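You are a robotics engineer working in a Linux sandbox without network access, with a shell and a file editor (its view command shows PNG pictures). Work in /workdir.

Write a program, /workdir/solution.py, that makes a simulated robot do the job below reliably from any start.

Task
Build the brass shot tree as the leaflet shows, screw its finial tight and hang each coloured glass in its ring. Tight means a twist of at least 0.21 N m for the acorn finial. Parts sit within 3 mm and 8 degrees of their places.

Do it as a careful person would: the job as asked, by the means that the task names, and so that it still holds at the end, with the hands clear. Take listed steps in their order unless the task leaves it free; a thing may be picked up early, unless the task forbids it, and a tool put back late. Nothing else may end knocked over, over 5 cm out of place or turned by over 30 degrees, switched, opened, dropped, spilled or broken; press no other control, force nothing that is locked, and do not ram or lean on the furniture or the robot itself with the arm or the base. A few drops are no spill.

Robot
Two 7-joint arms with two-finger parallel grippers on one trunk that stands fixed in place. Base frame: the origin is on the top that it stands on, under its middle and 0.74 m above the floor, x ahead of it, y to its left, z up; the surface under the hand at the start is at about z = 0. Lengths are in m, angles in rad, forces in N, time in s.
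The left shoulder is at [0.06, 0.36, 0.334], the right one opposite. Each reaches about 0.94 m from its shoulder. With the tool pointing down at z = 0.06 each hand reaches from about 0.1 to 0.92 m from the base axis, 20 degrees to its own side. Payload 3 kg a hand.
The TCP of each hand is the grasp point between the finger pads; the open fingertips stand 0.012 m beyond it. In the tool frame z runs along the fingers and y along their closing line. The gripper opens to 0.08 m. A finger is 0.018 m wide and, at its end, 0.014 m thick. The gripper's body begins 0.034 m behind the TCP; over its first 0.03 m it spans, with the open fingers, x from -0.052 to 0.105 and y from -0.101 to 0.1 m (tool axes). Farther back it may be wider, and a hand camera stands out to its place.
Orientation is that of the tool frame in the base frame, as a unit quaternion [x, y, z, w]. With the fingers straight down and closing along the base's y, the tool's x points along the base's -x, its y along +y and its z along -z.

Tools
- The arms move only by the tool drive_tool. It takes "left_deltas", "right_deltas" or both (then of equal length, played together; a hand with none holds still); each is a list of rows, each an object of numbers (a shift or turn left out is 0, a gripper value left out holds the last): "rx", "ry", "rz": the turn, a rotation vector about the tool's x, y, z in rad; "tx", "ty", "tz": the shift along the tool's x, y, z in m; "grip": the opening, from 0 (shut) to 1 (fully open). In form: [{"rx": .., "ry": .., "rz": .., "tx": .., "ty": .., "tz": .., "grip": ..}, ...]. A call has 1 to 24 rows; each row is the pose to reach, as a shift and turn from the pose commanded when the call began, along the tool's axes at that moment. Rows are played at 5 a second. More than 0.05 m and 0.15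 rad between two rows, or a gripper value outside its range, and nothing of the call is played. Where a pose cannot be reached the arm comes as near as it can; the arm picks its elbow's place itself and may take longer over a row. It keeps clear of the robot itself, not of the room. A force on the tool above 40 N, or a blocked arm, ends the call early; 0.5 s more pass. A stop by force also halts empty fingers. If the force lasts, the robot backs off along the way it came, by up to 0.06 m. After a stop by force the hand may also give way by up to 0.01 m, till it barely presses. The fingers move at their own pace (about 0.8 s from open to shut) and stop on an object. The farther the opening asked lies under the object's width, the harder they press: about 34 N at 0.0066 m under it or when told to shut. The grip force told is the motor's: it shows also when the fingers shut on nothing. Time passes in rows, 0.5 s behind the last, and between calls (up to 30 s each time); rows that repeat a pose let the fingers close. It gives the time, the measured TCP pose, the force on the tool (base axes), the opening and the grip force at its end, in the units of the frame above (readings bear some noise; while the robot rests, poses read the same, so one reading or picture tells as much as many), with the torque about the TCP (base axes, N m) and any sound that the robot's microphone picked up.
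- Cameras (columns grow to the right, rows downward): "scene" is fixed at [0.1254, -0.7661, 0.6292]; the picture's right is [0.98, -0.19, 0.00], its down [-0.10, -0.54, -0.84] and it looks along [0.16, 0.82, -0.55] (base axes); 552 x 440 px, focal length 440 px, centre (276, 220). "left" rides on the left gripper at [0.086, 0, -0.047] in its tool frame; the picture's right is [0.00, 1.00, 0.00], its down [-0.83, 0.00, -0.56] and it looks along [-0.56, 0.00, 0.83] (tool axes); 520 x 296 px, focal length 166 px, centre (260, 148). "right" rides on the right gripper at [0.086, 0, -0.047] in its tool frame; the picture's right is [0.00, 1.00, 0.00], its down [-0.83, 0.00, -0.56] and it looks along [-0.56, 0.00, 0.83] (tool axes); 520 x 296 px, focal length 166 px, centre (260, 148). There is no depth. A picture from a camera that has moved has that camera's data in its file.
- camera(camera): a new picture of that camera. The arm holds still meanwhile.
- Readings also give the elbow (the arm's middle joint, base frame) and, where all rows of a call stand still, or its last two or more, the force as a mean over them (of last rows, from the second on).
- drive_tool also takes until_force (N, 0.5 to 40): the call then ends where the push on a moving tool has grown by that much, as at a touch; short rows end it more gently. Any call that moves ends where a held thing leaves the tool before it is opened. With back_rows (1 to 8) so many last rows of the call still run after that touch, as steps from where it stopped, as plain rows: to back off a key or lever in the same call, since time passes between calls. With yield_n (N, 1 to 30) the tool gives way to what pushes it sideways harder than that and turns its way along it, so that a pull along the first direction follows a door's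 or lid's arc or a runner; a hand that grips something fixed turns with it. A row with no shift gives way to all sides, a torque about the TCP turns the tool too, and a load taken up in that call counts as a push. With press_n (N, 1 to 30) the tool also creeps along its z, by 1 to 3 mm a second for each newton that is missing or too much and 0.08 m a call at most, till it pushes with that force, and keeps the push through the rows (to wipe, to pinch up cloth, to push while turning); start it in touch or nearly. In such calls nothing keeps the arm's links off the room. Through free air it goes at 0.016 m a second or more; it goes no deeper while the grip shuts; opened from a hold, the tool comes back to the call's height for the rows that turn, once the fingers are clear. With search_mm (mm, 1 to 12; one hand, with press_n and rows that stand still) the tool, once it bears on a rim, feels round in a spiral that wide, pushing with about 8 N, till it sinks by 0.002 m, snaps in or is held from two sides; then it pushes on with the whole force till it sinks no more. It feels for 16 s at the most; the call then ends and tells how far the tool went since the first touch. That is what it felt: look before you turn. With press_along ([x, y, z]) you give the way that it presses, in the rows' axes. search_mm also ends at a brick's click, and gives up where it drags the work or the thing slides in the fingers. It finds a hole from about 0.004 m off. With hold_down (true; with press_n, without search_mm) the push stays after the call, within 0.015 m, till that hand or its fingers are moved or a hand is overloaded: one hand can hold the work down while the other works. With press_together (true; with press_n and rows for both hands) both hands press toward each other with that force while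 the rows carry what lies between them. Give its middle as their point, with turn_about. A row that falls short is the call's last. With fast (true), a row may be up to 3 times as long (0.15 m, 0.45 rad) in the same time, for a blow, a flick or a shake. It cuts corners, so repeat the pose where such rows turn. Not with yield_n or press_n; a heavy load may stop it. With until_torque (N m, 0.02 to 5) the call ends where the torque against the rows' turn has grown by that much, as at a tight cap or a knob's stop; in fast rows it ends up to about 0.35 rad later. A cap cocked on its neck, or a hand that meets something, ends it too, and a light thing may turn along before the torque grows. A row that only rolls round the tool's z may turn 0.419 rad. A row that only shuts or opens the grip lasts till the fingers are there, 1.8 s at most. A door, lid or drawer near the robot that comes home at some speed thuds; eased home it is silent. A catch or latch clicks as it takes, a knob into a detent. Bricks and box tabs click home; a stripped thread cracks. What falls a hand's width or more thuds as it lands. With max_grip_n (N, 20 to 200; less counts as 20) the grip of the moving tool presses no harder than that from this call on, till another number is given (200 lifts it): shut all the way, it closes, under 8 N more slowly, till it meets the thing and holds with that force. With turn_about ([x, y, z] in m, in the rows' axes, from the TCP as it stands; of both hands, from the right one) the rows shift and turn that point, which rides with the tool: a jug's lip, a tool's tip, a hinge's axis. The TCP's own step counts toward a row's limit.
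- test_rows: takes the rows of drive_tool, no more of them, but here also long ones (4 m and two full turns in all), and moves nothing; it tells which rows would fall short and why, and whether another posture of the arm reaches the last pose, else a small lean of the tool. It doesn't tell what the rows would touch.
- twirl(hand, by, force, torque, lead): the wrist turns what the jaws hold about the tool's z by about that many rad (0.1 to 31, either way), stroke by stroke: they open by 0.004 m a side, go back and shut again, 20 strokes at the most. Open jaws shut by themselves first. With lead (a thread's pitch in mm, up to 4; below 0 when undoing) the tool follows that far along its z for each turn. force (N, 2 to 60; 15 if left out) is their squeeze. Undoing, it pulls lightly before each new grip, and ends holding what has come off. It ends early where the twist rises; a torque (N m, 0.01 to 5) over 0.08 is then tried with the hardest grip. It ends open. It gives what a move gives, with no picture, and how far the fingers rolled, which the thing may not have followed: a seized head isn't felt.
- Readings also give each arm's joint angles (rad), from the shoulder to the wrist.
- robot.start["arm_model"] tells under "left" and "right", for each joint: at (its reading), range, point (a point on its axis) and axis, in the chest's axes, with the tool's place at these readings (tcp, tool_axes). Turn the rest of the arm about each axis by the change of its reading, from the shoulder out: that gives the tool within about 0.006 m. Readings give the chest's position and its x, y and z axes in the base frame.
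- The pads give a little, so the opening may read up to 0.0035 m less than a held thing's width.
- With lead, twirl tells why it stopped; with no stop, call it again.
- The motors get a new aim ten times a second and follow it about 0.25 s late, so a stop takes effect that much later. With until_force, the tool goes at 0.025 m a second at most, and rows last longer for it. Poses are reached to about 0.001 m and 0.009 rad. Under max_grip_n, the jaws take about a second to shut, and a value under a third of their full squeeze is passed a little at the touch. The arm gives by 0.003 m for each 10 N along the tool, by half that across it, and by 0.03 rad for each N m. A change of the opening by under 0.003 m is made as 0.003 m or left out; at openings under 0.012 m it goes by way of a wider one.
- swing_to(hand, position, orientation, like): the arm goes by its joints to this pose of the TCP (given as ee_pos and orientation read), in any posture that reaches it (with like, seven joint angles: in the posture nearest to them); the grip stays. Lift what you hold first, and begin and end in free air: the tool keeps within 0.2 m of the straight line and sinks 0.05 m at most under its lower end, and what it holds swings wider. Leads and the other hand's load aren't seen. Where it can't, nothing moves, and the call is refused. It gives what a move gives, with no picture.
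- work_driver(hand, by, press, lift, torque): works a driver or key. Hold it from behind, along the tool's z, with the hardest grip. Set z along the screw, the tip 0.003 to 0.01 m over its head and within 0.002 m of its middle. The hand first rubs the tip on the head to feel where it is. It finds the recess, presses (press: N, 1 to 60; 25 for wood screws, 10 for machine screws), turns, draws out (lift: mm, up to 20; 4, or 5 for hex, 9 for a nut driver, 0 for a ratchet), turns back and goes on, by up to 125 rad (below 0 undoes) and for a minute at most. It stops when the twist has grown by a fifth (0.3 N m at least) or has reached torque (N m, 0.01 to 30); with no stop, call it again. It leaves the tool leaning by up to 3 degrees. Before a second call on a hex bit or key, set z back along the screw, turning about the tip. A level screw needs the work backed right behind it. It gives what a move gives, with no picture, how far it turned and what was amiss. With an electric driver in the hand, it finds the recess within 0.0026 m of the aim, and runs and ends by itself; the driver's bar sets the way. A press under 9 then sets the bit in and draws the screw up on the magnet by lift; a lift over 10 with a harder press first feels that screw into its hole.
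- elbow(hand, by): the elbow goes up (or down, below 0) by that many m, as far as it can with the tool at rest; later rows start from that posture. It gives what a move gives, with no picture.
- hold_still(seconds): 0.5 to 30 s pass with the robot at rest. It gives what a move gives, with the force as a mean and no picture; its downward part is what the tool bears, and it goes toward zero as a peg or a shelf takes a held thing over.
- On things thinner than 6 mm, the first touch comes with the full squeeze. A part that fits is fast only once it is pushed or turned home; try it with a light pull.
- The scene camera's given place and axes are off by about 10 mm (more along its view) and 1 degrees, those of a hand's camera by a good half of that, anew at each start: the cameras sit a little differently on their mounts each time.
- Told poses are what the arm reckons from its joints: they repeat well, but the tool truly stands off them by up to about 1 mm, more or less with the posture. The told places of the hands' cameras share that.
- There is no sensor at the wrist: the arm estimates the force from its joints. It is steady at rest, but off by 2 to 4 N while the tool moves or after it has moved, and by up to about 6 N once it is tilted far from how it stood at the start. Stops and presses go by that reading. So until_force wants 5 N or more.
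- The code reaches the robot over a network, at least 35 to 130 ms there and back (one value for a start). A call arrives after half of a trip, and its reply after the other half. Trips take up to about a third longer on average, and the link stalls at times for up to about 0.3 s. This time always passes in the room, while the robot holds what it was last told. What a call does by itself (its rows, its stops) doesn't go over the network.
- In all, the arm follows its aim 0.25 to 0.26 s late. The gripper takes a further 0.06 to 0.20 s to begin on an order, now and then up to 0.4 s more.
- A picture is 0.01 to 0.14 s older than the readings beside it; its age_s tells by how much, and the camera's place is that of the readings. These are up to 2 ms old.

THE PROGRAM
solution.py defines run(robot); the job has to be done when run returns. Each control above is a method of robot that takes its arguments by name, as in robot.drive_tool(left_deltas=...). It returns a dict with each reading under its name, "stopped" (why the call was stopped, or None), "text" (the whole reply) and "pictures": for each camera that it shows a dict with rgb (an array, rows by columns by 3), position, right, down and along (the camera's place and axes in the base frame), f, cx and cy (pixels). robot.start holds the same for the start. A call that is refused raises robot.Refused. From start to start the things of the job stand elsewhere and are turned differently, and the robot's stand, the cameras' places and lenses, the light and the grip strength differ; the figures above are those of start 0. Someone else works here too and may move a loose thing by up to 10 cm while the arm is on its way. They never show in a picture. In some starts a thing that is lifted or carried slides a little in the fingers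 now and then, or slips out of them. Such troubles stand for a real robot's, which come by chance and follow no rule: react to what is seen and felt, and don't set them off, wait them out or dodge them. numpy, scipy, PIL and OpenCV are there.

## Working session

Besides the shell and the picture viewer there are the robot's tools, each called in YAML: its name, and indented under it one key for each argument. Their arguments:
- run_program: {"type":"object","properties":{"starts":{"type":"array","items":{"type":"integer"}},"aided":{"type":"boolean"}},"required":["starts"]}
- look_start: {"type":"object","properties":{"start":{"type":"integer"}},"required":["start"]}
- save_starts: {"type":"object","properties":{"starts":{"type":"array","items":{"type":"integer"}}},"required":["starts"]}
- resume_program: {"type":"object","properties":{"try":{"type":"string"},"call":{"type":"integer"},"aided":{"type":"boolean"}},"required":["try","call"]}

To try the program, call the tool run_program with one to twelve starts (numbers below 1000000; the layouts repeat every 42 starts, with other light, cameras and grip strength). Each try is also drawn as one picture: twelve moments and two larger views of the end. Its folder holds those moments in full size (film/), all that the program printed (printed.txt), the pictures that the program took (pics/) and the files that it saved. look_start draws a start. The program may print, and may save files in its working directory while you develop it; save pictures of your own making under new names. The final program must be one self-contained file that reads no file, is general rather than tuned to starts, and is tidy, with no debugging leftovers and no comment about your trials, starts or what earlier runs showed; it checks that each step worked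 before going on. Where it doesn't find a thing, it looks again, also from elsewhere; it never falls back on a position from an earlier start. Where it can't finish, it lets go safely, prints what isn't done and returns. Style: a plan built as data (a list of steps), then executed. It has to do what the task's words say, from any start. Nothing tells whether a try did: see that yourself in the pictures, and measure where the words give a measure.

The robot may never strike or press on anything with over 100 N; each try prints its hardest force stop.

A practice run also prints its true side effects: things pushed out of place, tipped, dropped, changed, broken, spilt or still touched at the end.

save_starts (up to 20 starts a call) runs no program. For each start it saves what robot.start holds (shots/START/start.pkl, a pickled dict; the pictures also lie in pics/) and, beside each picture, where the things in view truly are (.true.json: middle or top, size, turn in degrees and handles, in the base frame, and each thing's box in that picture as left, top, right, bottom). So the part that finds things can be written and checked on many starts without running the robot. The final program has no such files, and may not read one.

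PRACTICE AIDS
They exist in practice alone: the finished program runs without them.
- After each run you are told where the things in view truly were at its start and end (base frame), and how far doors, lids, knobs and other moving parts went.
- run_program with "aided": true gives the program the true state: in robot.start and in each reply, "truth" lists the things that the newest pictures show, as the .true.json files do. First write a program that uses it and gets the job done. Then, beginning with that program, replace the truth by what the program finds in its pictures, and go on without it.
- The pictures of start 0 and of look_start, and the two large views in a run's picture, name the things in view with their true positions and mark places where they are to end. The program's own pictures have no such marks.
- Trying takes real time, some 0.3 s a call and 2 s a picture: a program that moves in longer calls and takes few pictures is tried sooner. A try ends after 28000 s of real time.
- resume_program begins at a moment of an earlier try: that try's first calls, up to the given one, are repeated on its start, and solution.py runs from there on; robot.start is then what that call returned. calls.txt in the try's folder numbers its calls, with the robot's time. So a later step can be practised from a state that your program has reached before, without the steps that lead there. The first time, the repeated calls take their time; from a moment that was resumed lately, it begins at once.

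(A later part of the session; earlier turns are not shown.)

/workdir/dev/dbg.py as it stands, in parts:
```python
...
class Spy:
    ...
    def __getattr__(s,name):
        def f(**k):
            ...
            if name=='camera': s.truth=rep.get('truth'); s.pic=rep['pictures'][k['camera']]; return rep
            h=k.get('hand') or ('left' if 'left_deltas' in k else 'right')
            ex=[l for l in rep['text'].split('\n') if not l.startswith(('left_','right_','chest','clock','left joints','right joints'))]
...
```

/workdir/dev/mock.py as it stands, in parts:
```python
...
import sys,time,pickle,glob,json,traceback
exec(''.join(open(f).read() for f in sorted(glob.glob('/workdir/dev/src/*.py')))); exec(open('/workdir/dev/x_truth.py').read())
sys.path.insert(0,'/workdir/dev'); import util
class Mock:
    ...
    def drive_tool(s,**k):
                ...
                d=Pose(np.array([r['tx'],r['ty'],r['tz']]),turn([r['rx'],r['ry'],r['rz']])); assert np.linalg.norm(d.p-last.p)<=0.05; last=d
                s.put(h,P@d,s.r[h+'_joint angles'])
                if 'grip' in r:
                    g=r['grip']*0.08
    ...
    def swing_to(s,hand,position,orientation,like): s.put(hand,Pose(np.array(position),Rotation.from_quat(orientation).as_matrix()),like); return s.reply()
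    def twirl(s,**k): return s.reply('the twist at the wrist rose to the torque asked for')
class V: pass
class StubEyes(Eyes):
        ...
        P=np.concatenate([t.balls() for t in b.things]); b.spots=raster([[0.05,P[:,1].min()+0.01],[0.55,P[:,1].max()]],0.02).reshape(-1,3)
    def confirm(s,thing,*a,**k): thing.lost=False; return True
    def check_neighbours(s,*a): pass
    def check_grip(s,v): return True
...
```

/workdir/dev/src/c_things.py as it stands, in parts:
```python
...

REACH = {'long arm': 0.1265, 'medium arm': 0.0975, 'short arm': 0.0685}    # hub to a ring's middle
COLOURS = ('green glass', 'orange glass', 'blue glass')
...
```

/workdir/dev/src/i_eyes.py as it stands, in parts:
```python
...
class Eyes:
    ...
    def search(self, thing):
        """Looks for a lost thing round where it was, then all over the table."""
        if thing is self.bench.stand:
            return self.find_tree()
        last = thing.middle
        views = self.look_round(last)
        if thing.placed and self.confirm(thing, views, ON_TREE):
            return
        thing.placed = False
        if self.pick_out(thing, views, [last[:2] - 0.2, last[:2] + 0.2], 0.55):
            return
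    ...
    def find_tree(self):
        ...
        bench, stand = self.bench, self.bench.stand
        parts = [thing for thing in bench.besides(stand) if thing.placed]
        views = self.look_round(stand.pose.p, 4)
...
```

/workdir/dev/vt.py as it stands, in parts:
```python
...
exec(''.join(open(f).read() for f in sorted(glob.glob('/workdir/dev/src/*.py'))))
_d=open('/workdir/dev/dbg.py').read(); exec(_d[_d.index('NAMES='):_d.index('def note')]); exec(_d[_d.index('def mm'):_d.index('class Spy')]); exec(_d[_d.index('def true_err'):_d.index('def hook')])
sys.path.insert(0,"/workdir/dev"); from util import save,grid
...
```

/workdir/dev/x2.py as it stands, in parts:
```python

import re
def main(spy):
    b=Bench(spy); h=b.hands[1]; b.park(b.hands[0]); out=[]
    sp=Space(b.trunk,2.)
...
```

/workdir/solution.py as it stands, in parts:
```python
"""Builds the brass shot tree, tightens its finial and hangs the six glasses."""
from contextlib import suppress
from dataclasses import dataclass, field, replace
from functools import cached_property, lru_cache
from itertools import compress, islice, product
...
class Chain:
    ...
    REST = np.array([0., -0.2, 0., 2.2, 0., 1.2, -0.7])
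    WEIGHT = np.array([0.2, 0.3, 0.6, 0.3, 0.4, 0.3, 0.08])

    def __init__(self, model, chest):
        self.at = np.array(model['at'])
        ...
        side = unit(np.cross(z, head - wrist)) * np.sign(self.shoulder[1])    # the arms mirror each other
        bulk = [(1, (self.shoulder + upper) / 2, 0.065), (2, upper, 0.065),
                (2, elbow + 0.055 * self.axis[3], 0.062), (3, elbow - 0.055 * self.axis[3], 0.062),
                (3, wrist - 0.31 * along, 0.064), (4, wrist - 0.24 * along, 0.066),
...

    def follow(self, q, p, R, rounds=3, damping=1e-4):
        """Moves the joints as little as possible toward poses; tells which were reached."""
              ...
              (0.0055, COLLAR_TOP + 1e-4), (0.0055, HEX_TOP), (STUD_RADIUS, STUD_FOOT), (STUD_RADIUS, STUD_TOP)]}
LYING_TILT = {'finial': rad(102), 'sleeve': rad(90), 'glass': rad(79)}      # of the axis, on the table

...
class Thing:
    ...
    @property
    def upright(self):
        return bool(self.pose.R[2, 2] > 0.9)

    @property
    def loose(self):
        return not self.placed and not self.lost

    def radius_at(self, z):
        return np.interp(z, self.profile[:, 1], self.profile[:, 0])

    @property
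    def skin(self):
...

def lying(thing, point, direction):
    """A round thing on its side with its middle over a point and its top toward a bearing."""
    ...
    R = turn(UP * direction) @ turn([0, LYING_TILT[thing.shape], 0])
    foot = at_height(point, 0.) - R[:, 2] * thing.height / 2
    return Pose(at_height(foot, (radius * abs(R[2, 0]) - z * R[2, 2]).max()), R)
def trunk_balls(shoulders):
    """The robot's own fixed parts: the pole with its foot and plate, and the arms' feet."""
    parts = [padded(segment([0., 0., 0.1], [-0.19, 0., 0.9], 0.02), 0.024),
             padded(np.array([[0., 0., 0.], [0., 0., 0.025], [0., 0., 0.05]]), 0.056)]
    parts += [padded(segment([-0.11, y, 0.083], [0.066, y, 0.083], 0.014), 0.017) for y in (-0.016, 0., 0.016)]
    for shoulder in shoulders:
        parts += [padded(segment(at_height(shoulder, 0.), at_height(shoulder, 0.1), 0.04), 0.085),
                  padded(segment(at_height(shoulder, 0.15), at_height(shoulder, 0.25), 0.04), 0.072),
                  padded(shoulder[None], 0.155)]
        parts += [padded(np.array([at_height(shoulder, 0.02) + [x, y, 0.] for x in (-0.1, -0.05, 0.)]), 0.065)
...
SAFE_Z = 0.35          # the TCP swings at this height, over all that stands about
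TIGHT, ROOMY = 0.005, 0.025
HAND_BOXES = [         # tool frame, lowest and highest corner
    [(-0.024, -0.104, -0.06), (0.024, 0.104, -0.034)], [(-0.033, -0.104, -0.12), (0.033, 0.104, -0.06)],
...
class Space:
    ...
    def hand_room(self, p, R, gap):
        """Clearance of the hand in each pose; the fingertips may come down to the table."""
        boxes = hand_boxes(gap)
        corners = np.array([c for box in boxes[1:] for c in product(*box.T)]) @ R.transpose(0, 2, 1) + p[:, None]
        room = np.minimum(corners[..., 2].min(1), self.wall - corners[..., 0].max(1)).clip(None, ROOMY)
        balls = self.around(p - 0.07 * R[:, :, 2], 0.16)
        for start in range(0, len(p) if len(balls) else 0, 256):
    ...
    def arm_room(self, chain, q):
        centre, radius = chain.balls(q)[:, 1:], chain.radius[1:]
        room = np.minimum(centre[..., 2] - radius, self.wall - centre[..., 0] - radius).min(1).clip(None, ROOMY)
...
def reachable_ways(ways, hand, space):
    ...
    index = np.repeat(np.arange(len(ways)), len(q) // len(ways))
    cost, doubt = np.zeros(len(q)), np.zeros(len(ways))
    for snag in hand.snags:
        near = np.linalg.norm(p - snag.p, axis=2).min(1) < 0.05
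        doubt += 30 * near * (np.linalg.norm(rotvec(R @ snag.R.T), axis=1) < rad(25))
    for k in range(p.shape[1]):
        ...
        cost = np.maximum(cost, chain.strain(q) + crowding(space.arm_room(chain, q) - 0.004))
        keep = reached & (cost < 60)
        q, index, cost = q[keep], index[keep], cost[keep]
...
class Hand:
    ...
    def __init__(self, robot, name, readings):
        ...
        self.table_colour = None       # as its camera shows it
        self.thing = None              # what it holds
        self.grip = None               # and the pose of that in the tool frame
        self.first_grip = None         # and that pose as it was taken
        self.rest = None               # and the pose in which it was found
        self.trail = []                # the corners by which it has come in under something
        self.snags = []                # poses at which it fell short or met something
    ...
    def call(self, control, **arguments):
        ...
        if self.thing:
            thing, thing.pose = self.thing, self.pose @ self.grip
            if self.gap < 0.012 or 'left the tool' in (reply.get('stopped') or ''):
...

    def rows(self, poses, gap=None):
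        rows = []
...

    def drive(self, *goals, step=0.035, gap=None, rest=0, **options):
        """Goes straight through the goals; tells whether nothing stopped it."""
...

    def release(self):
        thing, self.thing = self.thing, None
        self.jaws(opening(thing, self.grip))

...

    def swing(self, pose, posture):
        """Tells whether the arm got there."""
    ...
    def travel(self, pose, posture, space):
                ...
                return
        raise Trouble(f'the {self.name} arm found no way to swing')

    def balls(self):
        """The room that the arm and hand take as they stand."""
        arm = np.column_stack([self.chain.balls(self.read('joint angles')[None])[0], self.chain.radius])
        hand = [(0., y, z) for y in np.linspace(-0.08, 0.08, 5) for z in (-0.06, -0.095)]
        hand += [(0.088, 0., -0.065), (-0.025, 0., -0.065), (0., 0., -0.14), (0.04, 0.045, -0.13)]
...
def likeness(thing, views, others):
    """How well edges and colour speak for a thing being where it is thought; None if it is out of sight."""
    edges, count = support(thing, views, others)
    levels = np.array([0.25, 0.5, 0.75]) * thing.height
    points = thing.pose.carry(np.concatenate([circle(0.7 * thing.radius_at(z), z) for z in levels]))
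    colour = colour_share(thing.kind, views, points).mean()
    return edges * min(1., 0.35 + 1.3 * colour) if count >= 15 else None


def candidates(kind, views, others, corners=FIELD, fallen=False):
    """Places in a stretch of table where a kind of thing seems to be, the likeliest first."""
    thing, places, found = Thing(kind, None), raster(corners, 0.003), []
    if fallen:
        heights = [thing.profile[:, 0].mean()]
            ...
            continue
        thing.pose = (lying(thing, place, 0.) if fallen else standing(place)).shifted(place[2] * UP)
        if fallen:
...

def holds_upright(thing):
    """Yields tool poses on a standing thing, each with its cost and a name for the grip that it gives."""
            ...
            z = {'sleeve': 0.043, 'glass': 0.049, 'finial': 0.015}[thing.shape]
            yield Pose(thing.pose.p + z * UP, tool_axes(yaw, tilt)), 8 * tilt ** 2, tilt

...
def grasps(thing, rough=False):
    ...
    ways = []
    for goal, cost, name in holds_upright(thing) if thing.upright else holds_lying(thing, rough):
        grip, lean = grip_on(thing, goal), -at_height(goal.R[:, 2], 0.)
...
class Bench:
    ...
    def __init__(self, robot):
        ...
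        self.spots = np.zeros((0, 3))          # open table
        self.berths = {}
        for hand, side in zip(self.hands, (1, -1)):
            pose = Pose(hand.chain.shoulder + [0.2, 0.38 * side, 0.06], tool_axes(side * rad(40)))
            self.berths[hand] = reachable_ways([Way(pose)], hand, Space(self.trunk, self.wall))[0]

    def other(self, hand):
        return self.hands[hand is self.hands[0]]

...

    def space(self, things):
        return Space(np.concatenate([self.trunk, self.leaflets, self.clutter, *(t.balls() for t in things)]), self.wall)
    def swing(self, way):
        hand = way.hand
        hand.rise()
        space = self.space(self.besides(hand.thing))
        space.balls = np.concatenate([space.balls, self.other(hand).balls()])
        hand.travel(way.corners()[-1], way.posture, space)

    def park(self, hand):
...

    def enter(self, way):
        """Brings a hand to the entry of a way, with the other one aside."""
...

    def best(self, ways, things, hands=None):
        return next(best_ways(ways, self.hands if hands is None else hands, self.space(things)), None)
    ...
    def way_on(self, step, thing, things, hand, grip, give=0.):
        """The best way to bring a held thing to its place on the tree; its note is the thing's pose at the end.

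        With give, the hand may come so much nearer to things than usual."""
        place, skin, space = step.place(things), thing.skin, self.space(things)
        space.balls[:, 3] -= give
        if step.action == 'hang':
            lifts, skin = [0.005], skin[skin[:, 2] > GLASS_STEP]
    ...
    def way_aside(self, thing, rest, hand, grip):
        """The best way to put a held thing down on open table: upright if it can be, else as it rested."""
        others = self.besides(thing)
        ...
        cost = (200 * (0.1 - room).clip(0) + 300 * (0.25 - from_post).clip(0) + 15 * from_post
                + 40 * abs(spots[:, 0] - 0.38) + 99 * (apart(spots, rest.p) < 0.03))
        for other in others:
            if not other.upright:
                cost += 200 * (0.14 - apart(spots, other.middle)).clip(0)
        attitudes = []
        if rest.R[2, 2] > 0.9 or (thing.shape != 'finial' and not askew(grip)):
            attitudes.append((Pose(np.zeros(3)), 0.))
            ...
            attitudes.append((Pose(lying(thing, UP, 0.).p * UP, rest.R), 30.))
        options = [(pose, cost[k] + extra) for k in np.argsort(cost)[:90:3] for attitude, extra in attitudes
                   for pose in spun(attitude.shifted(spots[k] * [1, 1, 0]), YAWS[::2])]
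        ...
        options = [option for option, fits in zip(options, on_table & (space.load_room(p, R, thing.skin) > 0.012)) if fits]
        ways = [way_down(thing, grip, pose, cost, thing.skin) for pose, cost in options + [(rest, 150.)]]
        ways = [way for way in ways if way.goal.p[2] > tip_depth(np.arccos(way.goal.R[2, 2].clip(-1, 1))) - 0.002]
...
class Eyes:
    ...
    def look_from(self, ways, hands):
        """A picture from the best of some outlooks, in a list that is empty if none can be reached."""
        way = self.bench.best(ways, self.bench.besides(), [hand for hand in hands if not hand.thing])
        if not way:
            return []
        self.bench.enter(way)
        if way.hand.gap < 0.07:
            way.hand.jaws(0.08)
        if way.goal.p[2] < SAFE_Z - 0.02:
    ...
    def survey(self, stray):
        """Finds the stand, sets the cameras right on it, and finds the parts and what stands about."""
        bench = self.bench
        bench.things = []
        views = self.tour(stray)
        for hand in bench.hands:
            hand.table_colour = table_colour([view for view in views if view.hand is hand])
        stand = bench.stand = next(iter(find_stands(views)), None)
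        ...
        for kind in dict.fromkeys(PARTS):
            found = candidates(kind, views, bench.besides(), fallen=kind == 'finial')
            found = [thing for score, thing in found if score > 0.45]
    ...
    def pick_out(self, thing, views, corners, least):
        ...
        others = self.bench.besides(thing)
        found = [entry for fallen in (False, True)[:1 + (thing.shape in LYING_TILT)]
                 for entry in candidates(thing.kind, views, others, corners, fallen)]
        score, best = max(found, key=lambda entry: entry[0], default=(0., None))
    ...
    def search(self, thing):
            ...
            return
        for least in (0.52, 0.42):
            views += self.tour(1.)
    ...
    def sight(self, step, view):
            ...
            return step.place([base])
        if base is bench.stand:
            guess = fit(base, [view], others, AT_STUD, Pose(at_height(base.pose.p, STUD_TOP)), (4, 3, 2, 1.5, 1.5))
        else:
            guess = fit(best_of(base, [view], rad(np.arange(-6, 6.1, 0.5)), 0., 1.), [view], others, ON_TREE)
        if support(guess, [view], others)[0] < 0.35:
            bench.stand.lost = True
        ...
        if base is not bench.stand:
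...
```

View /workdir/v/a.png

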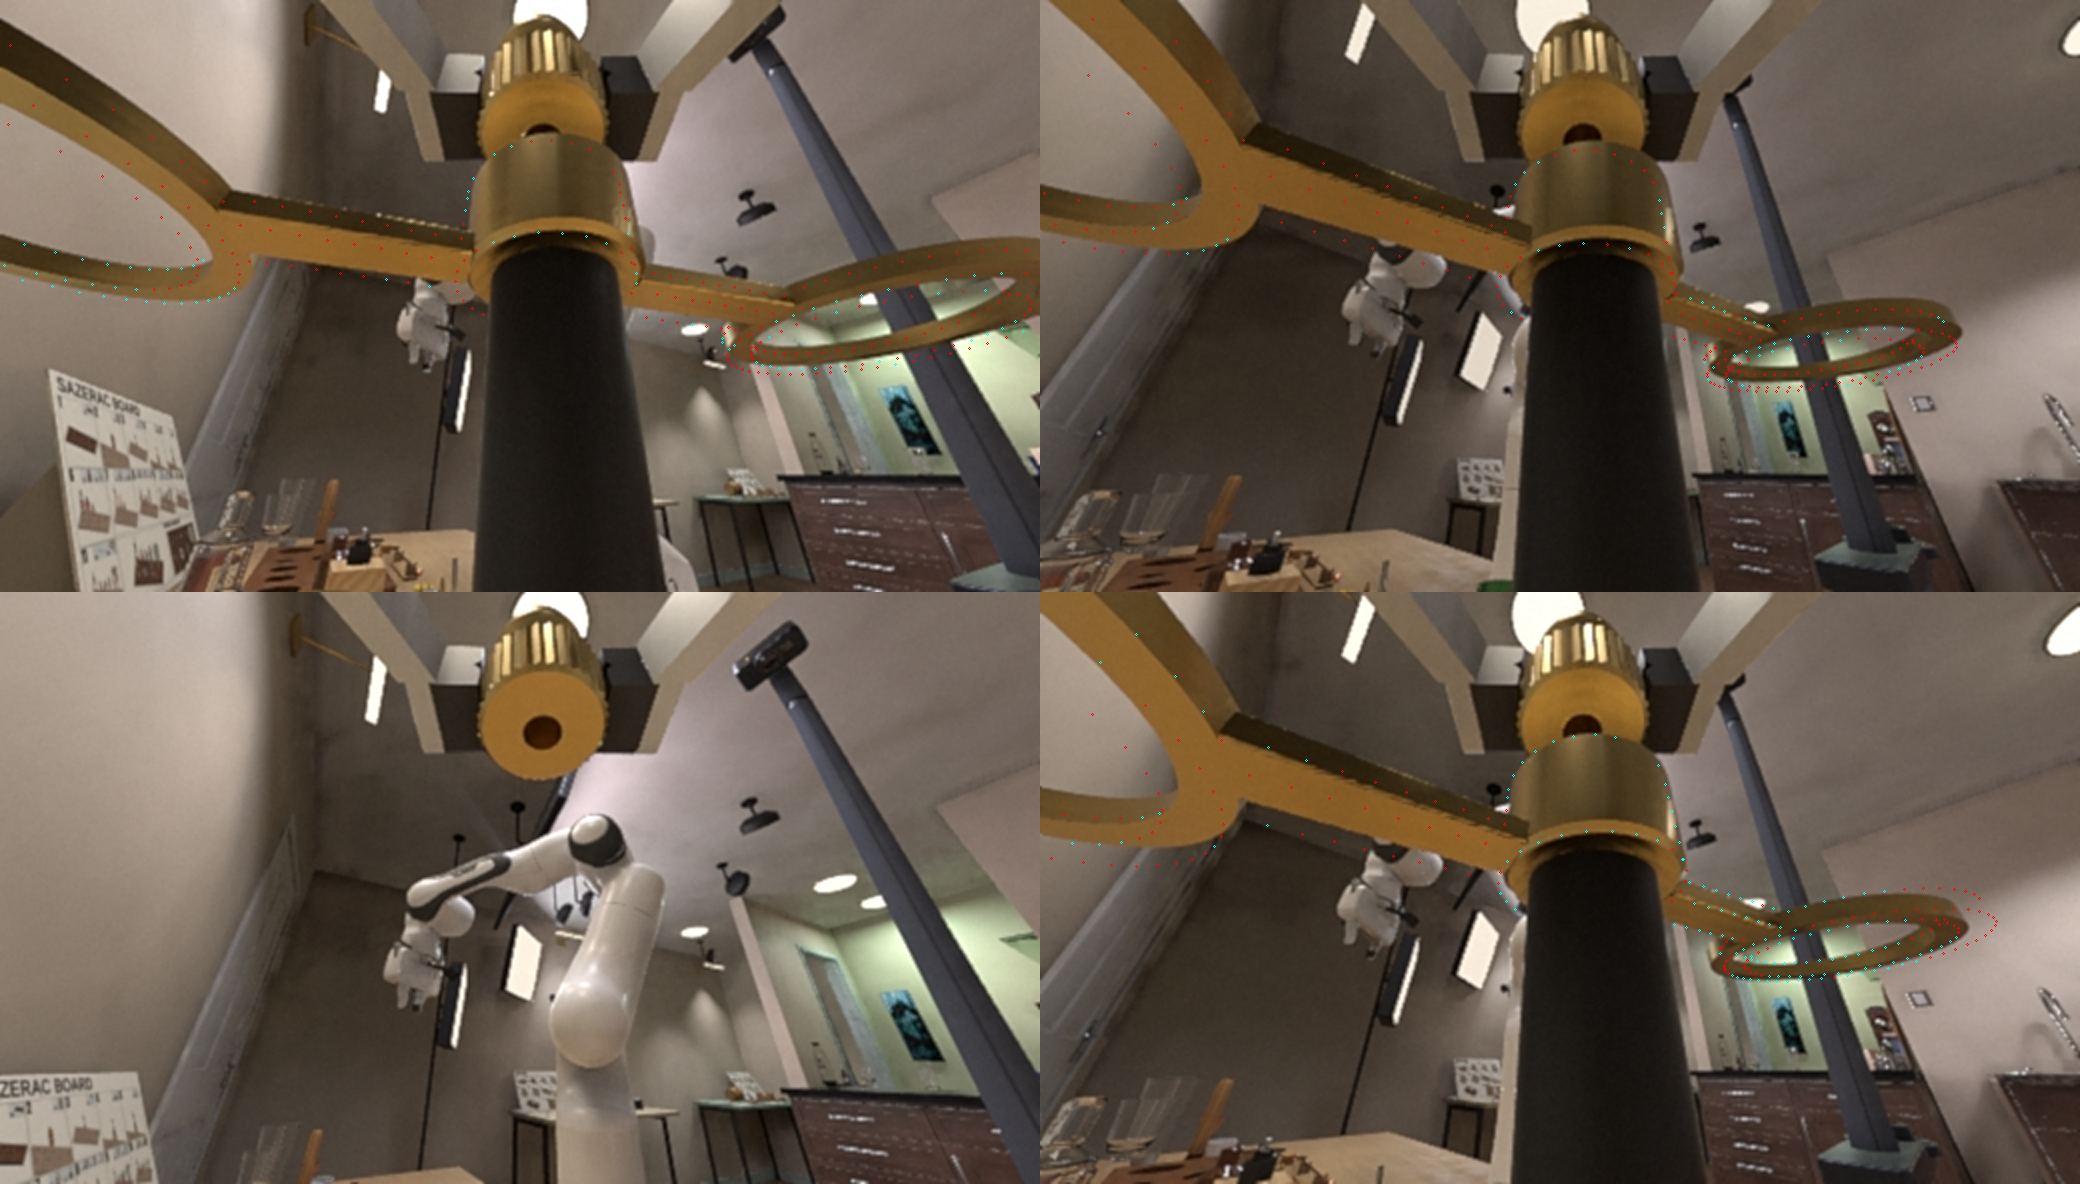

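```bash
cd /workdir/dev; cat > /tmp/s.py <<'E'
exec(open('/workdir/dev/vt.py').read())
rng=np.random.default_rng(0); res=[]
for run in '033_start0 034_start3 034_start31 034_start17 035_start1 035_start10 035_start38 035_start13'.split():
    D=load(run)
    for i,l in enumerate(D['log']):
        for what,k in l['uses']:
            if what!='sight' or k==0: continue
            v=view_of(l); t=v.things[k]; o=[x for x in v.things if x is not t and not x.lost]
            if support(t,[v],o)[1]<25: continue
            z={'long arm':0.058,'medium arm':0.122,'short arm':0.186}[t.kind]
            t=replace(t,pose=standing(v.things[0].pose.p+rng.normal(size=3)*0.001,t.yaw+rng.normal()*0.015,z))
            s=best_of(t,[v],rad(np.arange(-6,6.1,0.5)),0.,1.)
            F=[fit(s,[v],o,ON_TREE),fit(t,[v],o,ON_TREE,reaches=(10,7,5,3,2,1.5)),fit(s,[v],o,ON_TREE,reaches=(10,7,5,3,2,1.5)),fit(t,[v],o,ON_TREE,reaches=(16,12,10,7,5,3,2,1.5)),fit(t,[v],o,ON_TREE,reaches=(5,3,2,1.5))]
            S=[support(f,[v],o)[0] for f in F]; res.append(S)
            if min(S)<0.45: print(run,i,t.kind,'sight %.2f'%in_sight(t,v,o),np.round(S,2),true_err(F[np.argmax(S)]))
res=np.array(res); print(len(res),res.mean(0),(res<0.35).sum(0),(res<res.max(1,keepdims=True)-0.1).sum(0))
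for c in ((0,1),(0,2),(0,3),(1,4),(3,4)): m=res[:,c].max(1); print(c,m.mean(),(m<0.35).sum(),(m<res.max(1)-0.1).sum())
E
OMP_NUM_THREADS=1 python /tmp/s.py
```

```text
034_start3 61 long arm sight 0.30 [0.67 0.66 0.66 0.66 0.42] ERR (1.1 -1.0 0.6) yaw 0.4 tilt 0/0
034_start3 66 long arm sight 0.29 [0.55 0.55 0.55 0.5  0.29] ERR (1.0 -0.5 0.5) yaw 0.2 tilt 0/0
034_start3 67 long arm sight 0.19 [0.78 0.78 0.78 0.42 0.77] ERR (1.2 0.2 0.4) yaw -0.2 tilt 0/0
034_start3 69 long arm sight 0.19 [0.76 0.76 0.76 0.41 0.76] ERR (1.2 -0.4 -0.2) yaw -0.1 tilt 0/0
034_start3 70 long arm sight 0.21 [0.76 0.76 0.76 0.38 0.76] ERR (1.1 -0.2 -0.2) yaw -0.1 tilt 0/0
034_start3 71 long arm sight 0.22 [0.77 0.77 0.77 0.77 0.36] ERR (1.4 0.0 0.6) yaw -0.2 tilt 0/0
034_start3 72 long arm sight 0.20 [0.79 0.79 0.79 0.3  0.79] ERR (1.5 0.2 0.4) yaw -0.3 tilt 0/0
034_start31 63 long arm sight 0.25 [0.81 0.82 0.81 0.81 0.41] ERR (0.4 -0.9 0.6) yaw -0.6 tilt 0/0
034_start17 68 short arm sight 0.73 [0.42 0.78 0.48 0.78 0.33] ERR (-1.5 0.7 -1.1) yaw 0.3 tilt 1/0
035_start1 42 short arm sight 0.66 [0.36 0.65 0.6  0.64 0.57] ERR (-1.5 -0.6 1.7) yaw -0.4 tilt 1/0
035_start1 48 short arm sight 0.66 [0.34 0.59 0.37 0.66 0.45] ERR (-1.9 -0.2 1.8) yaw -0.5 tilt 1/0
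035_start1 54 short arm sight 0.65 [0.34 0.6  0.38 0.66 0.41] ERR (-1.7 -0.3 2.0) yaw -0.4 tilt 1/0
035_start1 55 short arm sight 0.63 [0.35 0.42 0.39 0.6  0.39] ERR (-1.4 -0.2 1.5) yaw -0.4 tilt 1/0
035_start1 56 short arm sight 0.64 [0.34 0.65 0.39 0.65 0.65] ERR (-1.6 0.2 1.9) yaw -0.4 tilt 1/0
035_start1 58 short arm sight 0.63 [0.38 0.64 0.38 0.64 0.58] ERR (-1.7 -0.1 2.0) yaw -0.4 tilt 1/0
035_start10 95 short arm sight 0.74 [0.41 0.74 0.62 0.74 0.74] 
035_start38 77 long arm sight 0.28 [0.4  0.76 0.4  0.76 0.74] ERR (-0.9 0.0 1.1) yaw 0.2 tilt 1/0
035_start38 95 long arm sight 0.30 [0.45 0.69 0.45 0.71 0.73] ERR (-1.3 0.3 -0.2) yaw 0.1 tilt 1/0
035_start13 83 short arm sight 0.70 [0.35 0.76 0.76 0.76 0.76] 
148 [0.755 0.785 0.769 0.771 0.767] [4 0 0 1 2] [17  1 10  7  9]
(0, 1) 0.7872537232965359 0 1
(0, 2) 0.7708214127606817 0 10
(0, 3) 0.7891975430935376 0 0
(1, 4) 0.7869265122454646 0 1
(3, 4) 0.7882919178263162 0 0
```

```bash
cd /workdir/dev; cp -r src /tmp/src_035; cat > /tmp/ed1.py <<'E'
import sys; sys.path.insert(0,'/workdir/dev')
from ed import *
sub('a','from contextlib import suppress\n','import re\nfrom contextlib import suppress\n')
# shoulder housing
sub('b','''    WEIGHT = np.array([0.2, 0.3, 0.6, 0.3, 0.4, 0.3, 0.08])
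''','''    WEIGHT = np.array([0.2, 0.3, 0.6, 0.3, 0.4, 0.3, 0.08])
    SHOULDER_BALLS = 8
''')
sub('b','''        bulk = [(1, (self.shoulder + upper) / 2, 0.065), (2, upper, 0.065),
''','''        housing = [(-0.075, 0.), (-0.04, 0.), (0., 0.), (0.04, 0.), (0.075, 0.), (-0.035, -0.07), (0.035, -0.07)]
        bulk = [*((0, self.shoulder + out * self.axis[1] + up * UP, 0.058) for out, up in housing),
                (1, (self.shoulder + upper) / 2, 0.065), (2, upper, 0.065),
''')
sub('c','''0.02), 0.024),
             padded(np.array([[0., 0., 0.], [0., 0., 0.025], [0., 0., 0.05]]), 0.056)]''','''0.02), 0.022),
             np.array([[0., 0., 0., 0.056], [0., 0., 0.025, 0.047], [0., 0., 0.05, 0.047]])]''')
sub('c','0.014), 0.017) for y','0.014), 0.015) for y')
sub('c','''at_height(shoulder, 0.25), 0.04), 0.072),
                  padded(shoulder[None], 0.155)]''','''shoulder, 0.04), 0.07)]''')
sub('c','''LYING_TILT = {'finial': rad(102), 'sleeve': rad(90), 'glass': rad(79)}      # of the axis, on the table''',
'''REST_TILTS = {'hub': rad([0]), 'finial': rad([0, 102]), 'sleeve': rad([0, 90]), 'glass': rad([0, 79, 180])}''')
sub('c','''    def upright(self):
        return bool(self.pose.R[2, 2] > 0.9)
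''','''    def upright(self):
        return bool(self.pose.R[2, 2] > 0.9)

    @property
    def upside_down(self):
        return bool(self.pose.R[2, 2] < -0.9)

    @property
    def lying(self):
        return not self.upright and not self.upside_down
''')
cut('c','def lying(thing, point','    foot = at_height(point, 0.)','''def resting(thing, point, tilt):
    """A round thing that touches the table, with its middle over a point and its axis tilted toward x."""
    radius, z = thing.profile.T
    R = turn([0, tilt, 0])
''')
# planning
sub('d','''        centre, radius = chain.balls(q)[:, 1:], chain.radius[1:]''','''        centre, radius = chain.balls(q)[:, chain.SHOULDER_BALLS:], chain.radius[chain.SHOULDER_BALLS:]''')
sub('d','''    cost, doubt = np.zeros(len(q)), np.zeros(len(ways))
''','''    room = Space(hand.bounds, np.inf).hand_room(p.reshape(-1, 3) + UP, np.repeat(R, p.shape[1], 0), 0.08)
    cost, doubt = np.zeros(len(q)), crowding(room.reshape(len(ways), -1).min(1))
    space = Space(np.concatenate([space.balls, hand.bounds]), space.wall)
'''.replace('p.reshape(-1, 3) + UP','p.reshape(-1, 3)').replace('Space(hand.bounds, np.inf).hand_room(','Space(hand.bounds, np.inf).ball_room('))
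sub('d','''        doubt += 30 * near * (np.linalg.norm(rotvec(R @ snag.R.T), axis=1) < rad(25))''','''        doubt += 40 * near / (1 + (np.linalg.norm(rotvec(R @ snag.R.T), axis=1) / rad(20)) ** 2)''')
sub('d','''        keep = reached & (cost < 60)''','''        keep = reached & (cost < 60) & (doubt[index] < np.inf)''')
sub('d','''        boxes = hand_boxes(gap)
        corners = np.array([c for box in boxes[1:] for c in product(*box.T)]) @ R.transpose(0, 2, 1) + p[:, None]
        room = np.minimum(corners[..., 2].min(1), self.wall - corners[..., 0].max(1)).clip(None, ROOMY)
''','''        corners = np.array([c for box in hand_boxes(gap)[1:] for c in product(*box.T)])
        corners = corners @ R.transpose(0, 2, 1) + p[:, None]
        return np.min([corners[..., 2].min(1), self.wall - corners[..., 0].max(1), self.ball_room(p, R, gap)], 0)

    def ball_room(self, p, R, gap):
        """The same from the balls alone."""
        boxes, room = hand_boxes(gap), np.full(len(p), ROOMY)
''')
# hands
sub('e','''        self.rest = None               # and the pose in which it was found
''','''        self.rest = None               # and the thing as it was found
        self.width = 0.                # and the gap at which it is held
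        self.caught = False            # and whether it has slipped and just hangs by an edge
        self.bounds = padded(self.chain.shoulder[None], 0.135)    # its own shoulder; the other arm is added
''')
cut('e','            thing, thing.pose = self.thing, self.pose @ self.grip','    def rows(','''            self.thing.pose = self.pose @ self.grip
            if self.gap < 0.45 * self.width or 'left the tool' in (reply.get('stopped') or ''):
                self.slipped()
        return reply

    def hold(self, thing, grip, caught=False):
        self.thing, self.grip, self.first_grip, self.width, self.caught = thing, grip, grip, self.gap, caught

    def slipped(self):
        thing, self.thing = self.thing, None
        self.jaws(0.)
        thing.lost = self.gap < 0.002
        if not thing.lost:
            self.hold(thing, self.grip.shifted(-0.02 * self.pose.R[2]), caught=True)
        raise Trouble(f'the {thing.kind} slipped {"out of" if thing.lost else "in"} the {self.name} hand')

''')
sub('e','''    def drive(self, *goals''','''    def rehearse(self, way):
        """Asks the robot, at the entry of a way, whether the arm can follow it."""
        poses = [Pose(p, way.goal.R) for p in way.samples(20)[::-1]]
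        short = re.search(r'fall short: row (\\d+)', self.call('test_rows', **self.rows(poses, way.gap))['text'])
        if short:
            self.snags.append(poses[int(short[1]) - 1])
            raise FellShort(f'the {self.name} arm would fall short')

    def drive(self, *goals''')
sub('e','''        thing, self.thing = self.thing, None
        self.jaws(opening(thing, self.grip))''','''        self.thing = None
        self.jaws(min(self.gap + 0.018, 0.08))''')
sub('e','''        raise Trouble(f'the {self.name} arm found no way to swing')''','''        self.snags.append(pose)
        raise FellShort(f'the {self.name} arm found no way to swing')''')
sub('e','''        arm = np.column_stack([self.chain.balls(self.read('joint angles')[None])[0], self.chain.radius])
''','''        arm = self.chain.bulk(self.read('joint angles'))
''')
sub('b','''    def follow(self''','''    def bulk(self, posture):
        return np.column_stack([self.balls(posture[None])[0], self.radius])

    def follow(self''')
# finding
sub('f4','''    edges, count = support(thing, views, others)
    levels''','''    edges, count = support(thing, views, others)
    if count < 15:
        return None
    if thing.kind in REACH:        # it has edges enough, and its flat hub may glare white
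        return edges
    levels''')
sub('f4','colour) if count >= 15 else None','colour)')
sub('f4','''corners=FIELD, fallen=False):
    """Places in a stretch of table where a kind of thing seems to be, the likeliest first."""
    thing, places, found = Thing(kind, None), raster(corners, 0.003), []
    if fallen:''','''corners, tilt):
    """Places in a stretch of table where a kind of thing seems to rest at a tilt, the likeliest first."""
    thing, places, found = Thing(kind, None), raster(corners, 0.003), []
    fallen = np.sin(tilt) > 0.5
    if fallen:''')
sub('f4','(lying(thing, place, 0.) if fallen else standing(place))','(resting(thing, place, tilt) if tilt else standing(place))')
# grasps
sub('g','''            yield Pose(thing.pose.p + z * UP, tool_axes(yaw, tilt)), 8 * tilt ** 2, tilt''','''            yield Pose(thing.middle + (z - thing.height / 2) * UP, tool_axes(yaw, tilt)), 8 * tilt ** 2, tilt''')
sub('g','holds_upright(thing) if thing.upright else holds_lying(thing, rough)','holds_lying(thing, rough) if thing.lying else holds_standing(thing)')
sub('g','def holds_upright(','def holds_standing(')
# bench
sub('h','''        self.berths = {}
''','''        self.give = 0.                         # how much nearer to things than usual the hands may come
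        self.berths = {}
''')
sub('h','''Space(self.trunk, self.wall))[0]
''','''Space(self.trunk, self.wall))[0]
        for hand, berth in self.berths.items():
            self.other(hand).bounds = np.concatenate([self.other(hand).bounds, hand.chain.bulk(berth.posture)])
''')
cut('h','    def space(self, things)','    def swing(','''    def space(self, things, give=0.):
        balls = np.concatenate([self.trunk, self.leaflets, self.clutter, *(thing.balls() for thing in things)])
        return Space(balls - [0., 0., 0., max(give, self.give)], self.wall)

''')
sub('h','space.balls, self.other(hand).balls()])','space.balls, hand.bounds[:1], self.other(hand).balls()])')
cut('h','    def enter(self, way)','    def best(','''    def enter(self, plan):
        """Brings a hand, with the other one aside, to the entry of the way that plan() gives; tells that way.

        Where the robot can't follow a way, it plans again."""
        for way in islice(iter(plan, None), 10):
            with suppress(FellShort):
                self.park(self.other(way.hand))
                self.swing(way)
                if way.goal.p[2] < SAFE_Z - 0.02:
                    way.hand.rehearse(way)
                return way
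        return None

''')
sub('h','''its note is the thing's pose at the end.

        With give, the hand may come so much nearer to things than usual."""
        place, skin, space = step.place(things), thing.skin, self.space(things)
        space.balls[:, 3] -= give
''','''its note is the thing's pose at the end."""
        place, skin, space = step.place(things), thing.skin, self.space(things, give)
''')
sub('h','''upright if it can be, else as it rested."""''','''upright if it can be, else on its side."""''')
sub('h','apart(spots, rest.p) < 0.03','apart(spots, rest.middle) < 0.03')
sub('h','''            if not other.upright:''','''            if other.lying:''')
cut('h','        if rest.R[2, 2] > 0.9 or','        options = [(pose','''        if rest.upright or (rest.lying and thing.shape != 'finial' and not askew(grip)):
            attitudes.append((Pose(np.zeros(3)), 0.))
        if rest.lying:
            attitudes.append((Pose(resting(thing, UP, REST_TILTS[thing.shape][1]).p * UP, rest.pose.R), 30.))
        if rest.upside_down:       # tipped so far that it settles on its side
            attitudes += [(resting(thing, UP, rad(105)) @ standing(UP, side - bearing(grip.R[1])), 0.)
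                          for side in rad([90, -90])]
''')
sub('h','options + [(rest, 150.)]','options + [(rest.pose, 150.)]')
# eyes
sub('i','''        way = self.bench.best(ways, self.bench.besides(), [hand for hand in hands if not hand.thing])
        if not way:
            return []
        self.bench.enter(way)
''','''        bench = self.bench
        way = bench.enter(lambda: bench.best(ways, bench.besides(), [hand for hand in hands if not hand.thing]))
        if not way:
            return []
''')
sub('i',"fallen=kind == 'finial')","FIELD, REST_TILTS['finial'][1] * (kind == 'finial'))")
cut('i','    def confirm(','    def check_neighbours','''    def fit_on_tree(self, arm, views):
        """An arm where the pictures show it; it may have turned on the post, or be seen from very near."""
        others = self.bench.besides(arm)
        fits = [fit(best_of(arm, views, rad(np.arange(-12, 12.1, 0.5)), 0., 1.), views, others, ON_TREE),
                fit(arm, views, others, ON_TREE, reaches=(16, 12, 10, 7, 5, 3, 2, 1.5))]
        return max(fits, key=lambda guess: support(guess, views, others)[0])

    def confirm(self, thing, views, spread=ON_TABLE, least=0.4):
        """Whether a thing is about where it is thought to be; if so, its pose is set right."""
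        others, threaded = self.bench.besides(thing), thing.placed and thing.kind in REACH
        if threaded:
            guess = self.fit_on_tree(thing, views)
        else:
            guess = fit(thing, views, others, spread, reaches=(5, 3, 2, 1.5, 1.5))
        if (likeness(guess, views, others) or 0.) < least:
            return False
        thing.pose, thing.lost = standing(guess.pose.p, guess.yaw, thing.pose.p[2]) if threaded else guess.pose, False
        return True

''')
sub('i','''        found = [entry for fallen in (False, True)[:1 + (thing.shape in LYING_TILT)]
                 for entry in candidates(thing.kind, views, others, corners, fallen)]''','''        found = [entry for tilt in REST_TILTS[thing.shape]
                 for entry in candidates(thing.kind, views, others, corners, tilt)]''')
sub('i','(0.52, 0.42)','(0.52, 0.46)')
sub('i','''            guess = fit(best_of(base, [view], rad(np.arange(-6, 6.1, 0.5)), 0., 1.), [view], others, ON_TREE)''','''            guess = self.fit_on_tree(base, [view])''')
cut('i','        if base is not bench.stand:\n            base.pose',None,'''        if base is bench.stand:
            return standing(guess.pose.carry(HEX_TOP * UP), base.yaw + rad(step.degrees), step.z)
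        if in_sight(guess, view, others) > 0.5:
            base.pose = standing(guess.pose.p, guess.yaw, base.pose.p[2])
        return step.place([guess])
''')
# job
for k in ('long arm\', z=0.058','medium arm\', z=0.122, degrees=60','short arm\', z=0.186, degrees=120'):
    sub('j',"    Step('thread', '%s),\n"%k,"    Step('thread', '%s),\n    Step('true_up', '%s'),\n"%(k,k.split("'")[0]))
sub('j','TRIES = 7','TRIES = 8')
sub('j',"TORQUE, PITCH = 0.3, 1.25         # N m for the finial, with a margin; mm a turn","""TORQUES = (0.3, 0.3, 0.3, 0.28, 0.26, 0.25)     # N m for the finial, call by call: the fingers may slip at the first
PROOF, PITCH = 0.24, 1.25                       # N m that it has to bear at the end; mm a turn""")
sub('j','''            try:
                self.recover()''','''            self.bench.give = GIVE * (self.attempt > 1)
            try:
                self.recover()''')
sub('d','TIGHT, ROOMY = 0.005, 0.025','TIGHT, ROOMY = 0.005, 0.025\nGIVE = 0.003           # of the clearance, where there is no other way')
sub('j','''            hand.rise()
        for thing in self.bench.things:''','''            hand.rise()
        for hand in self.bench.hands:
            if hand.thing and hand.caught:
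                self.put_aside(hand)
        for thing in self.bench.things:''')
sub('j','0.15 * (not thing.upright)','0.15 * thing.lying')
sub('j','''        rest = thing.pose
''','''        rest = replace(thing)
''')
cut('j','        way = self.bench.way_aside(thing, hand.rest','        self.eyes.check_neighbours(view, way.note.p)','''        way = self.bench.enter(lambda: self.bench.way_aside(thing, hand.rest, hand, hand.grip))
        if not way:
            raise Trouble(f'there is no room to put the {thing.kind} down')
        view = self.eyes.look(hand)
        if not hand.caught:
            self.eyes.check_grip(view)
''')
sub('j','''        thing.pose = way.note
        hand.move(goal.shifted(0.07 * UP), step=0.025)
        thing.lost = not self.eyes.confirm(thing, [self.eyes.look(hand)])
''','''        thing.pose, thing.lost = way.note, True
        hand.move(goal.shifted(0.07 * UP), step=0.025)
        if not (hand.caught or hand.rest.upside_down):
            self.eyes.confirm(thing, [self.eyes.look(hand)])
''')
sub('j','''        for _ in range(3):
            way = bench.choose(thing, put, rough=depth > 0)''','''        for _ in range(4):
            way = bench.enter(lambda: bench.choose(thing, put, rough=depth > 0))''')
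sub('j','''        self.bench.enter(way)
        hand.jaws(way.gap)
        hand.trail''','''        hand.jaws(way.gap)
        hand.trail''')
sub('j','''                thing.lost = True
                raise Trouble(f'the hand met''','''                hand.snags.append(hand.pose)
                thing.lost = True
                raise Trouble(f'the hand met''')
sub('j','(0.016 if askew(grip) else width - 0.006)','(width - 0.006 if thing.upright else 0.016)')
sub('j','''        hand.thing, hand.grip, hand.first_grip, hand.rest = thing, grip, grip, thing.pose
''','''        hand.rest = replace(thing)
        hand.hold(thing, grip)
''')
cut('j','            ways = (bench.way_on(step, thing, bench.besides(thing), hand, planned','            view = self.eyes.look(hand)','''            plan = partial(bench.way_on, step, thing, bench.besides(thing), hand, planned)
            way = bench.enter(lambda: plan() or plan(GIVE))
            if not way:
                break
''')
sub('a','cached_property, lru_cache','cached_property, lru_cache, partial')
cut('j',"        shallow, stops = thing.kind == 'finial', []","            (twists if","""        shallow, highest = thing.kind == 'finial', 0.
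        if shallow:                # it sinks so little that a touch well off the middle has to tell the stud's height
            probes.insert(0, np.array([0, 4]))
        while twists and probes:
            pose = self.line_up(step, hand, pose, twists[0], probes[0] * SLACK[thing.shape])
            hand.feel(pose.at_height(mouth + 0.003) @ hand.grip.inverse())
            hand.feel(pose.at_height(end.p[2]) @ hand.grip.inverse(), step=0.0025)
            if thing.pose.p[2] < max(enough, end.p[2] + 0.0015) and (not shallow or hand.pose.p[2] < highest - 0.003):
                return
            highest = max(highest, hand.pose.p[2])
""")
sub('j','''        self.mount(step, STUD_TOP - 0.003, STUD_TOP - 0.0032, push=0.002)''','''        self.mount(step, STUD_TOP - 0.002, STUD_TOP - 0.001, push=0.004)''')
sub('j','''    def set_on(self, step):''','''    def true_up(self, step):
        """Turns an arm that sits askew on the hexagon into line, by one of its rings."""
        bench, mount = self.bench, next(mount for mount in MOUNTS if mount.kind == step.kind)
        self.thread(mount)
        arm, nominal = self.parts[mount], bearing(mount.place(bench.things).R[:, 0])
        if abs(wrap(nominal - arm.yaw, np.pi)) < rad(4 + self.attempt / 2):
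            return
        ways = [Way(arm.pose @ Pose(np.array([side * REACH[arm.kind], 0., 0.006]), tool_axes(yaw, tilt)), 8 * tilt ** 2)
                for side, yaw, tilt in product((1, -1), (0., np.pi), TILTS)]
        way = bench.enter(lambda: bench.best(ways, bench.besides()))
        if not way:
            raise Trouble(f'no hand reaches a ring of the {arm.kind}')
        hand, hold = way.hand, arm.pose.inverse() @ way.goal
        hand.jaws(way.gap)
        hand.move(way.goal.shifted(0.06 * UP))
        arm.lost = not self.eyes.confirm(arm, [self.eyes.look(hand)])
        if arm.lost or hand.feel(arm.pose @ hold) > 0.004:
            raise Trouble(f'the ring of the {arm.kind} is not where it was')
        hand.jaws(2 * RING_OUT + 0.002)
        arm.pose = spun(arm.pose, [wrap(nominal - arm.yaw, np.pi)])[0]
        hand.feel(arm.pose @ hold, step=0.003)
        hand.jaws(0.07)
        hand.move(hand.pose.shifted(0.06 * UP), step=0.02)
        arm.lost = not self.eyes.confirm(arm, [self.eyes.look(hand)])
        if arm.lost or abs(wrap(nominal - arm.yaw, np.pi)) > rad(4):
            raise Trouble(f'the {arm.kind} still sits askew')

    def set_on(self, step):''')
sub('j','''        way = bench.best([Way(Pose(top, tool_axes(yaw)), gap=0.046) for yaw in YAWS], [])''','''        way = bench.enter(lambda: bench.best([Way(Pose(top, tool_axes(yaw)), gap=0.046) for yaw in YAWS], []))''')
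sub('j','''        bench.enter(way)
        hand.jaws(way.gap)
        hand.move(way.goal.shifted(0.03''','''        hand.jaws(way.gap)
        hand.move(way.goal.shifted(0.03''')
sub('j','''            for _ in range(5):
                if 'torque' in (hand.call('twirl', hand=hand.name, by=31., force=15., torque=TORQUE, lead=PITCH)['stopped'] or ''):
                    break''','''            for torque in TORQUES:
                if hand.twirl(31., 15., torque, lead=PITCH):
                    break''')
sub('j',"check = hand.call('twirl', hand=hand.name, by=3., force=30., torque=TORQUE)","tight = hand.twirl(3., 30., PROOF)")
sub('j',"if 'torque' not in (check['stopped'] or ''):","if not tight:")
sub('e','''    def release(self):''','''    def twirl(self, by, force, torque, **options):
        """Tells whether the twist rose to the torque."""
        reply = self.call('twirl', hand=self.name, by=by, force=force, torque=torque, **options)
        return 'torque' in (reply['stopped'] or '')

    def release(self):''')
sub('/workdir/dev/dbg.py',"            h=k.get('hand')","""            if name=='test_rows':
                if 'short' in rep['text']: note(f'    [{s.n}] test_rows',rep['text'][:300])
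                return rep
            h=k.get('hand')""")
sub('/workdir/dev/mock.py',"    def twirl(","    def test_rows(s,**k): return dict(stopped=None,text='every row is in reach')\n    def twirl(")
E
python /tmp/ed1.py && ./mk.sh dbg.py; grep -n "lying(\|LYING_TILT" src/*.py x_truth.py; python -m pyflakes ../solution.py 2>/dev/null | head
```

```text
2085 ../solution.py
src/c_things.py:73:    def lying(self):
src/g_grasp.py:54:def holds_lying(thing, rough):
src/g_grasp.py:70:    for goal, cost, name in holds_lying(thing, rough) if thing.lying else holds_standing(thing):
x_truth.py:7:    if t['tilt']>45: th.pose=lying(th,t['centre'],direction)
```

```bash
cd /workdir/dev; cat > /tmp/ed2.py <<'E'
import sys; sys.path.insert(0,'/workdir/dev')
from ed import *
cut('i','        if thing is self.bench.stand:\n            return self.find_tree()','        if thing.placed and self.confirm','''        stand = self.bench.stand
        if thing is stand:
            return self.find_tree()
        views = self.look_round(thing.middle)
        if thing.placed and support(stand, views, self.bench.besides(stand))[0] < 0.25:
            self.find_tree()
            views = self.look_round(thing.middle)
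''')
sub('i',"[last[:2] - 0.2, last[:2] + 0.2], 0.55","[thing.middle[:2] - 0.2, thing.middle[:2] + 0.2], 0.55")
sub('i',"parts = [thing for thing in bench.besides(stand) if thing.placed]","parts = [thing for thing in bench.things if thing.placed and thing is not stand]")
sub('/workdir/dev/x_truth.py',"th.pose=lying(th,t['centre'],direction)","P=resting(th,UP,REST_TILTS[th.shape][1]); th.pose=standing(t['centre'],direction)@P")
E
python /tmp/ed2.py; ./mk.sh dbg.py; export OMP_NUM_THREADS=1; sed -i 's/TRIES=2$/TRIES=4/' mock.py; (python mock.py "[7,10,16]" 5 > /tmp/m1.txt 2>&1 &); python mock.py "[20,22,34]" 5 2>&1 | cut -c1-300; sleep 20; cut -c1-300 /tmp/m1.txt
```

```text
2088 ../solution.py
set_on the finial: the finial does not go on
set_on the finial: the finial does not go on
set_on the finial: the finial does not go on
set_on the finial: the finial does not go on
20 FAIL could not set_on the finial calls 306 pics 99 cpu 56 (lay 25) (no short arm) L:gre-12 L:lon-11 R:sle L:med-12 R:sle-11 R:sho R:fin+18
set_on the finial: the finial does not go on
set_on the finial: the finial does not go on
set_on the finial: the finial does not go on
set_on the finial: the finial does not go on
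22 FAIL could not set_on the finial calls 314 pics 93 cpu 45 (lay 14) R:lon-11 R:sle-24 R:med L:sle-36 R:sho-24 L:fin-24 L:fin-18
set_on the finial: the finial does not go on
set_on the finial: the finial does not go on
set_on the finial: the finial does not go on
set_on the finial: the finial does not go on
34 FAIL could not set_on the finial calls 327 pics 105 cpu 42 (lay 15) L:sle-62 L:lon-24 R:sle L:med-11 L:sle-24 L:sho-24 L:fin-18 L:fin+6
set_on the finial: the finial does not go on
set_on the finial: the finial does not go on
set_on the finial: the finial does not go on
set_on the finial: the finial does not go on
7 FAIL could not set_on the finial calls 324 pics 101 cpu 48 (lay 21) L:lon L:sle-12 R:med L:sle+24 R:sho-24 L:fin+12 R:fin-6
set_on the finial: the finial does not go on
set_on the finial: the finial does not go on
set_on the finial: the finial does not go on
set_on the finial: the finial does not go on
10 FAIL could not set_on the finial calls 350 pics 109 cpu 40 (lay 9) (no green glass) R:lon L:sle R:med-12 L:sle+12 R:sho+24 R:ora-11 L:blu L:fin+12 L:fin-18
set_on the finial: the finial does not go on
set_on the finial: the finial does not go on
set_on the finial: the finial does not go on
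set_on the finial: the finial does not go on
16 FAIL could not set_on the finial calls 316 pics 101 cpu 39 (lay 15) (no blue glass) L:ora-12 L:lon R:sle R:med L:sle+35 L:sho-12 R:fin+18
```

```bash
cd /workdir/dev; python - <<'E'
from ed import *
sub('/workdir/dev/mock.py',"                s.put(h,P@d,s.r[h+'_joint angles'])\n","""                s.put(h,P@d,s.r[h+'_joint angles']); H=s.job.bench.hands[HANDS.index(h)]
                if H.thing and H.thing.kind=='finial':
                    f=(P@d@H.grip).p; off=apart(f,s.job.bench.stand.pose.p); floor=STUD_TOP if off>0.003 else 0.2115
                    if off<0.02 and f[2]<floor: s.put(h,(P@d).shifted((floor-f[2])*UP),s.r[h+'_joint angles']); return s.reply('force')
""")
E
export OMP_NUM_THREADS=1; (python mock.py "[7,10,16]" 5 > /tmp/m1.txt 2>&1 &); python mock.py "[20,22,34]" 5 2>&1 | cut -c1-300; sleep 30; cut -c1-300 /tmp/m1.txt
```

```text
hang the green glass: there is no way to take the green glass
hang the green glass: there is no way to take the green glass
hang the green glass: there is no way to take the green glass
hang the green glass: there is no way to take the green glass
20 FAIL could not hang the green glass calls 407 pics 120 cpu 388 (lay 17) (no short arm) L:gre-12 L:lon-11 R:sle L:med-12 R:sle-11 R:sho R:fin+18 R:gre L:gre L:gre L:gre L:gre L:gre L:gre L:gre L:gre L:gre L:gre L:gre L:gre L:gre L:gre L:gre L:gre
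22 ok calls 283 pics 87 cpu 67 (lay 15) R:lon-11 R:sle-24 R:med L:sle-36 R:sho-24 L:fin-24 L:fin-18 L:gre L:gre R:ora-12 R:ora R:blu+36 R:blu
34 ok calls 294 pics 91 cpu 69 (lay 16) L:sle-62 L:lon-24 R:sle L:med-11 L:sle-24 L:sho-24 L:fin-18 L:fin+6 L:gre-12 L:gre-62 R:ora R:ora R:blu R:blu-12
7 ok calls 292 pics 87 cpu 62 (lay 16) L:lon L:sle-12 R:med L:sle+24 R:sho-24 L:fin+12 R:fin-6 L:gre-24 L:gre-12 R:ora R:ora-35 R:blu L:blu+12
10 ok calls 319 pics 95 cpu 61 (lay 13) (no green glass) R:lon L:sle R:med-12 L:sle+12 R:sho+24 R:ora-11 L:blu L:fin+12 L:fin-18 L:gre+12 L:gre R:ora L:ora-36 L:blu+12 L:blu
hang the blue glass: there is no way to take the blue glass
hang the blue glass: there is no way to take the blue glass
hang the blue glass: there is no way to take the blue glass
hang the blue glass: there is no way to take the blue glass
16 FAIL could not hang the blue glass calls 260 pics 78 cpu 58 (lay 13) (no blue glass) L:ora-12 L:lon R:sle R:med L:sle+35 L:sho-12 R:fin+18 R:gre L:gre L:ora L:ora L:blu-12
```

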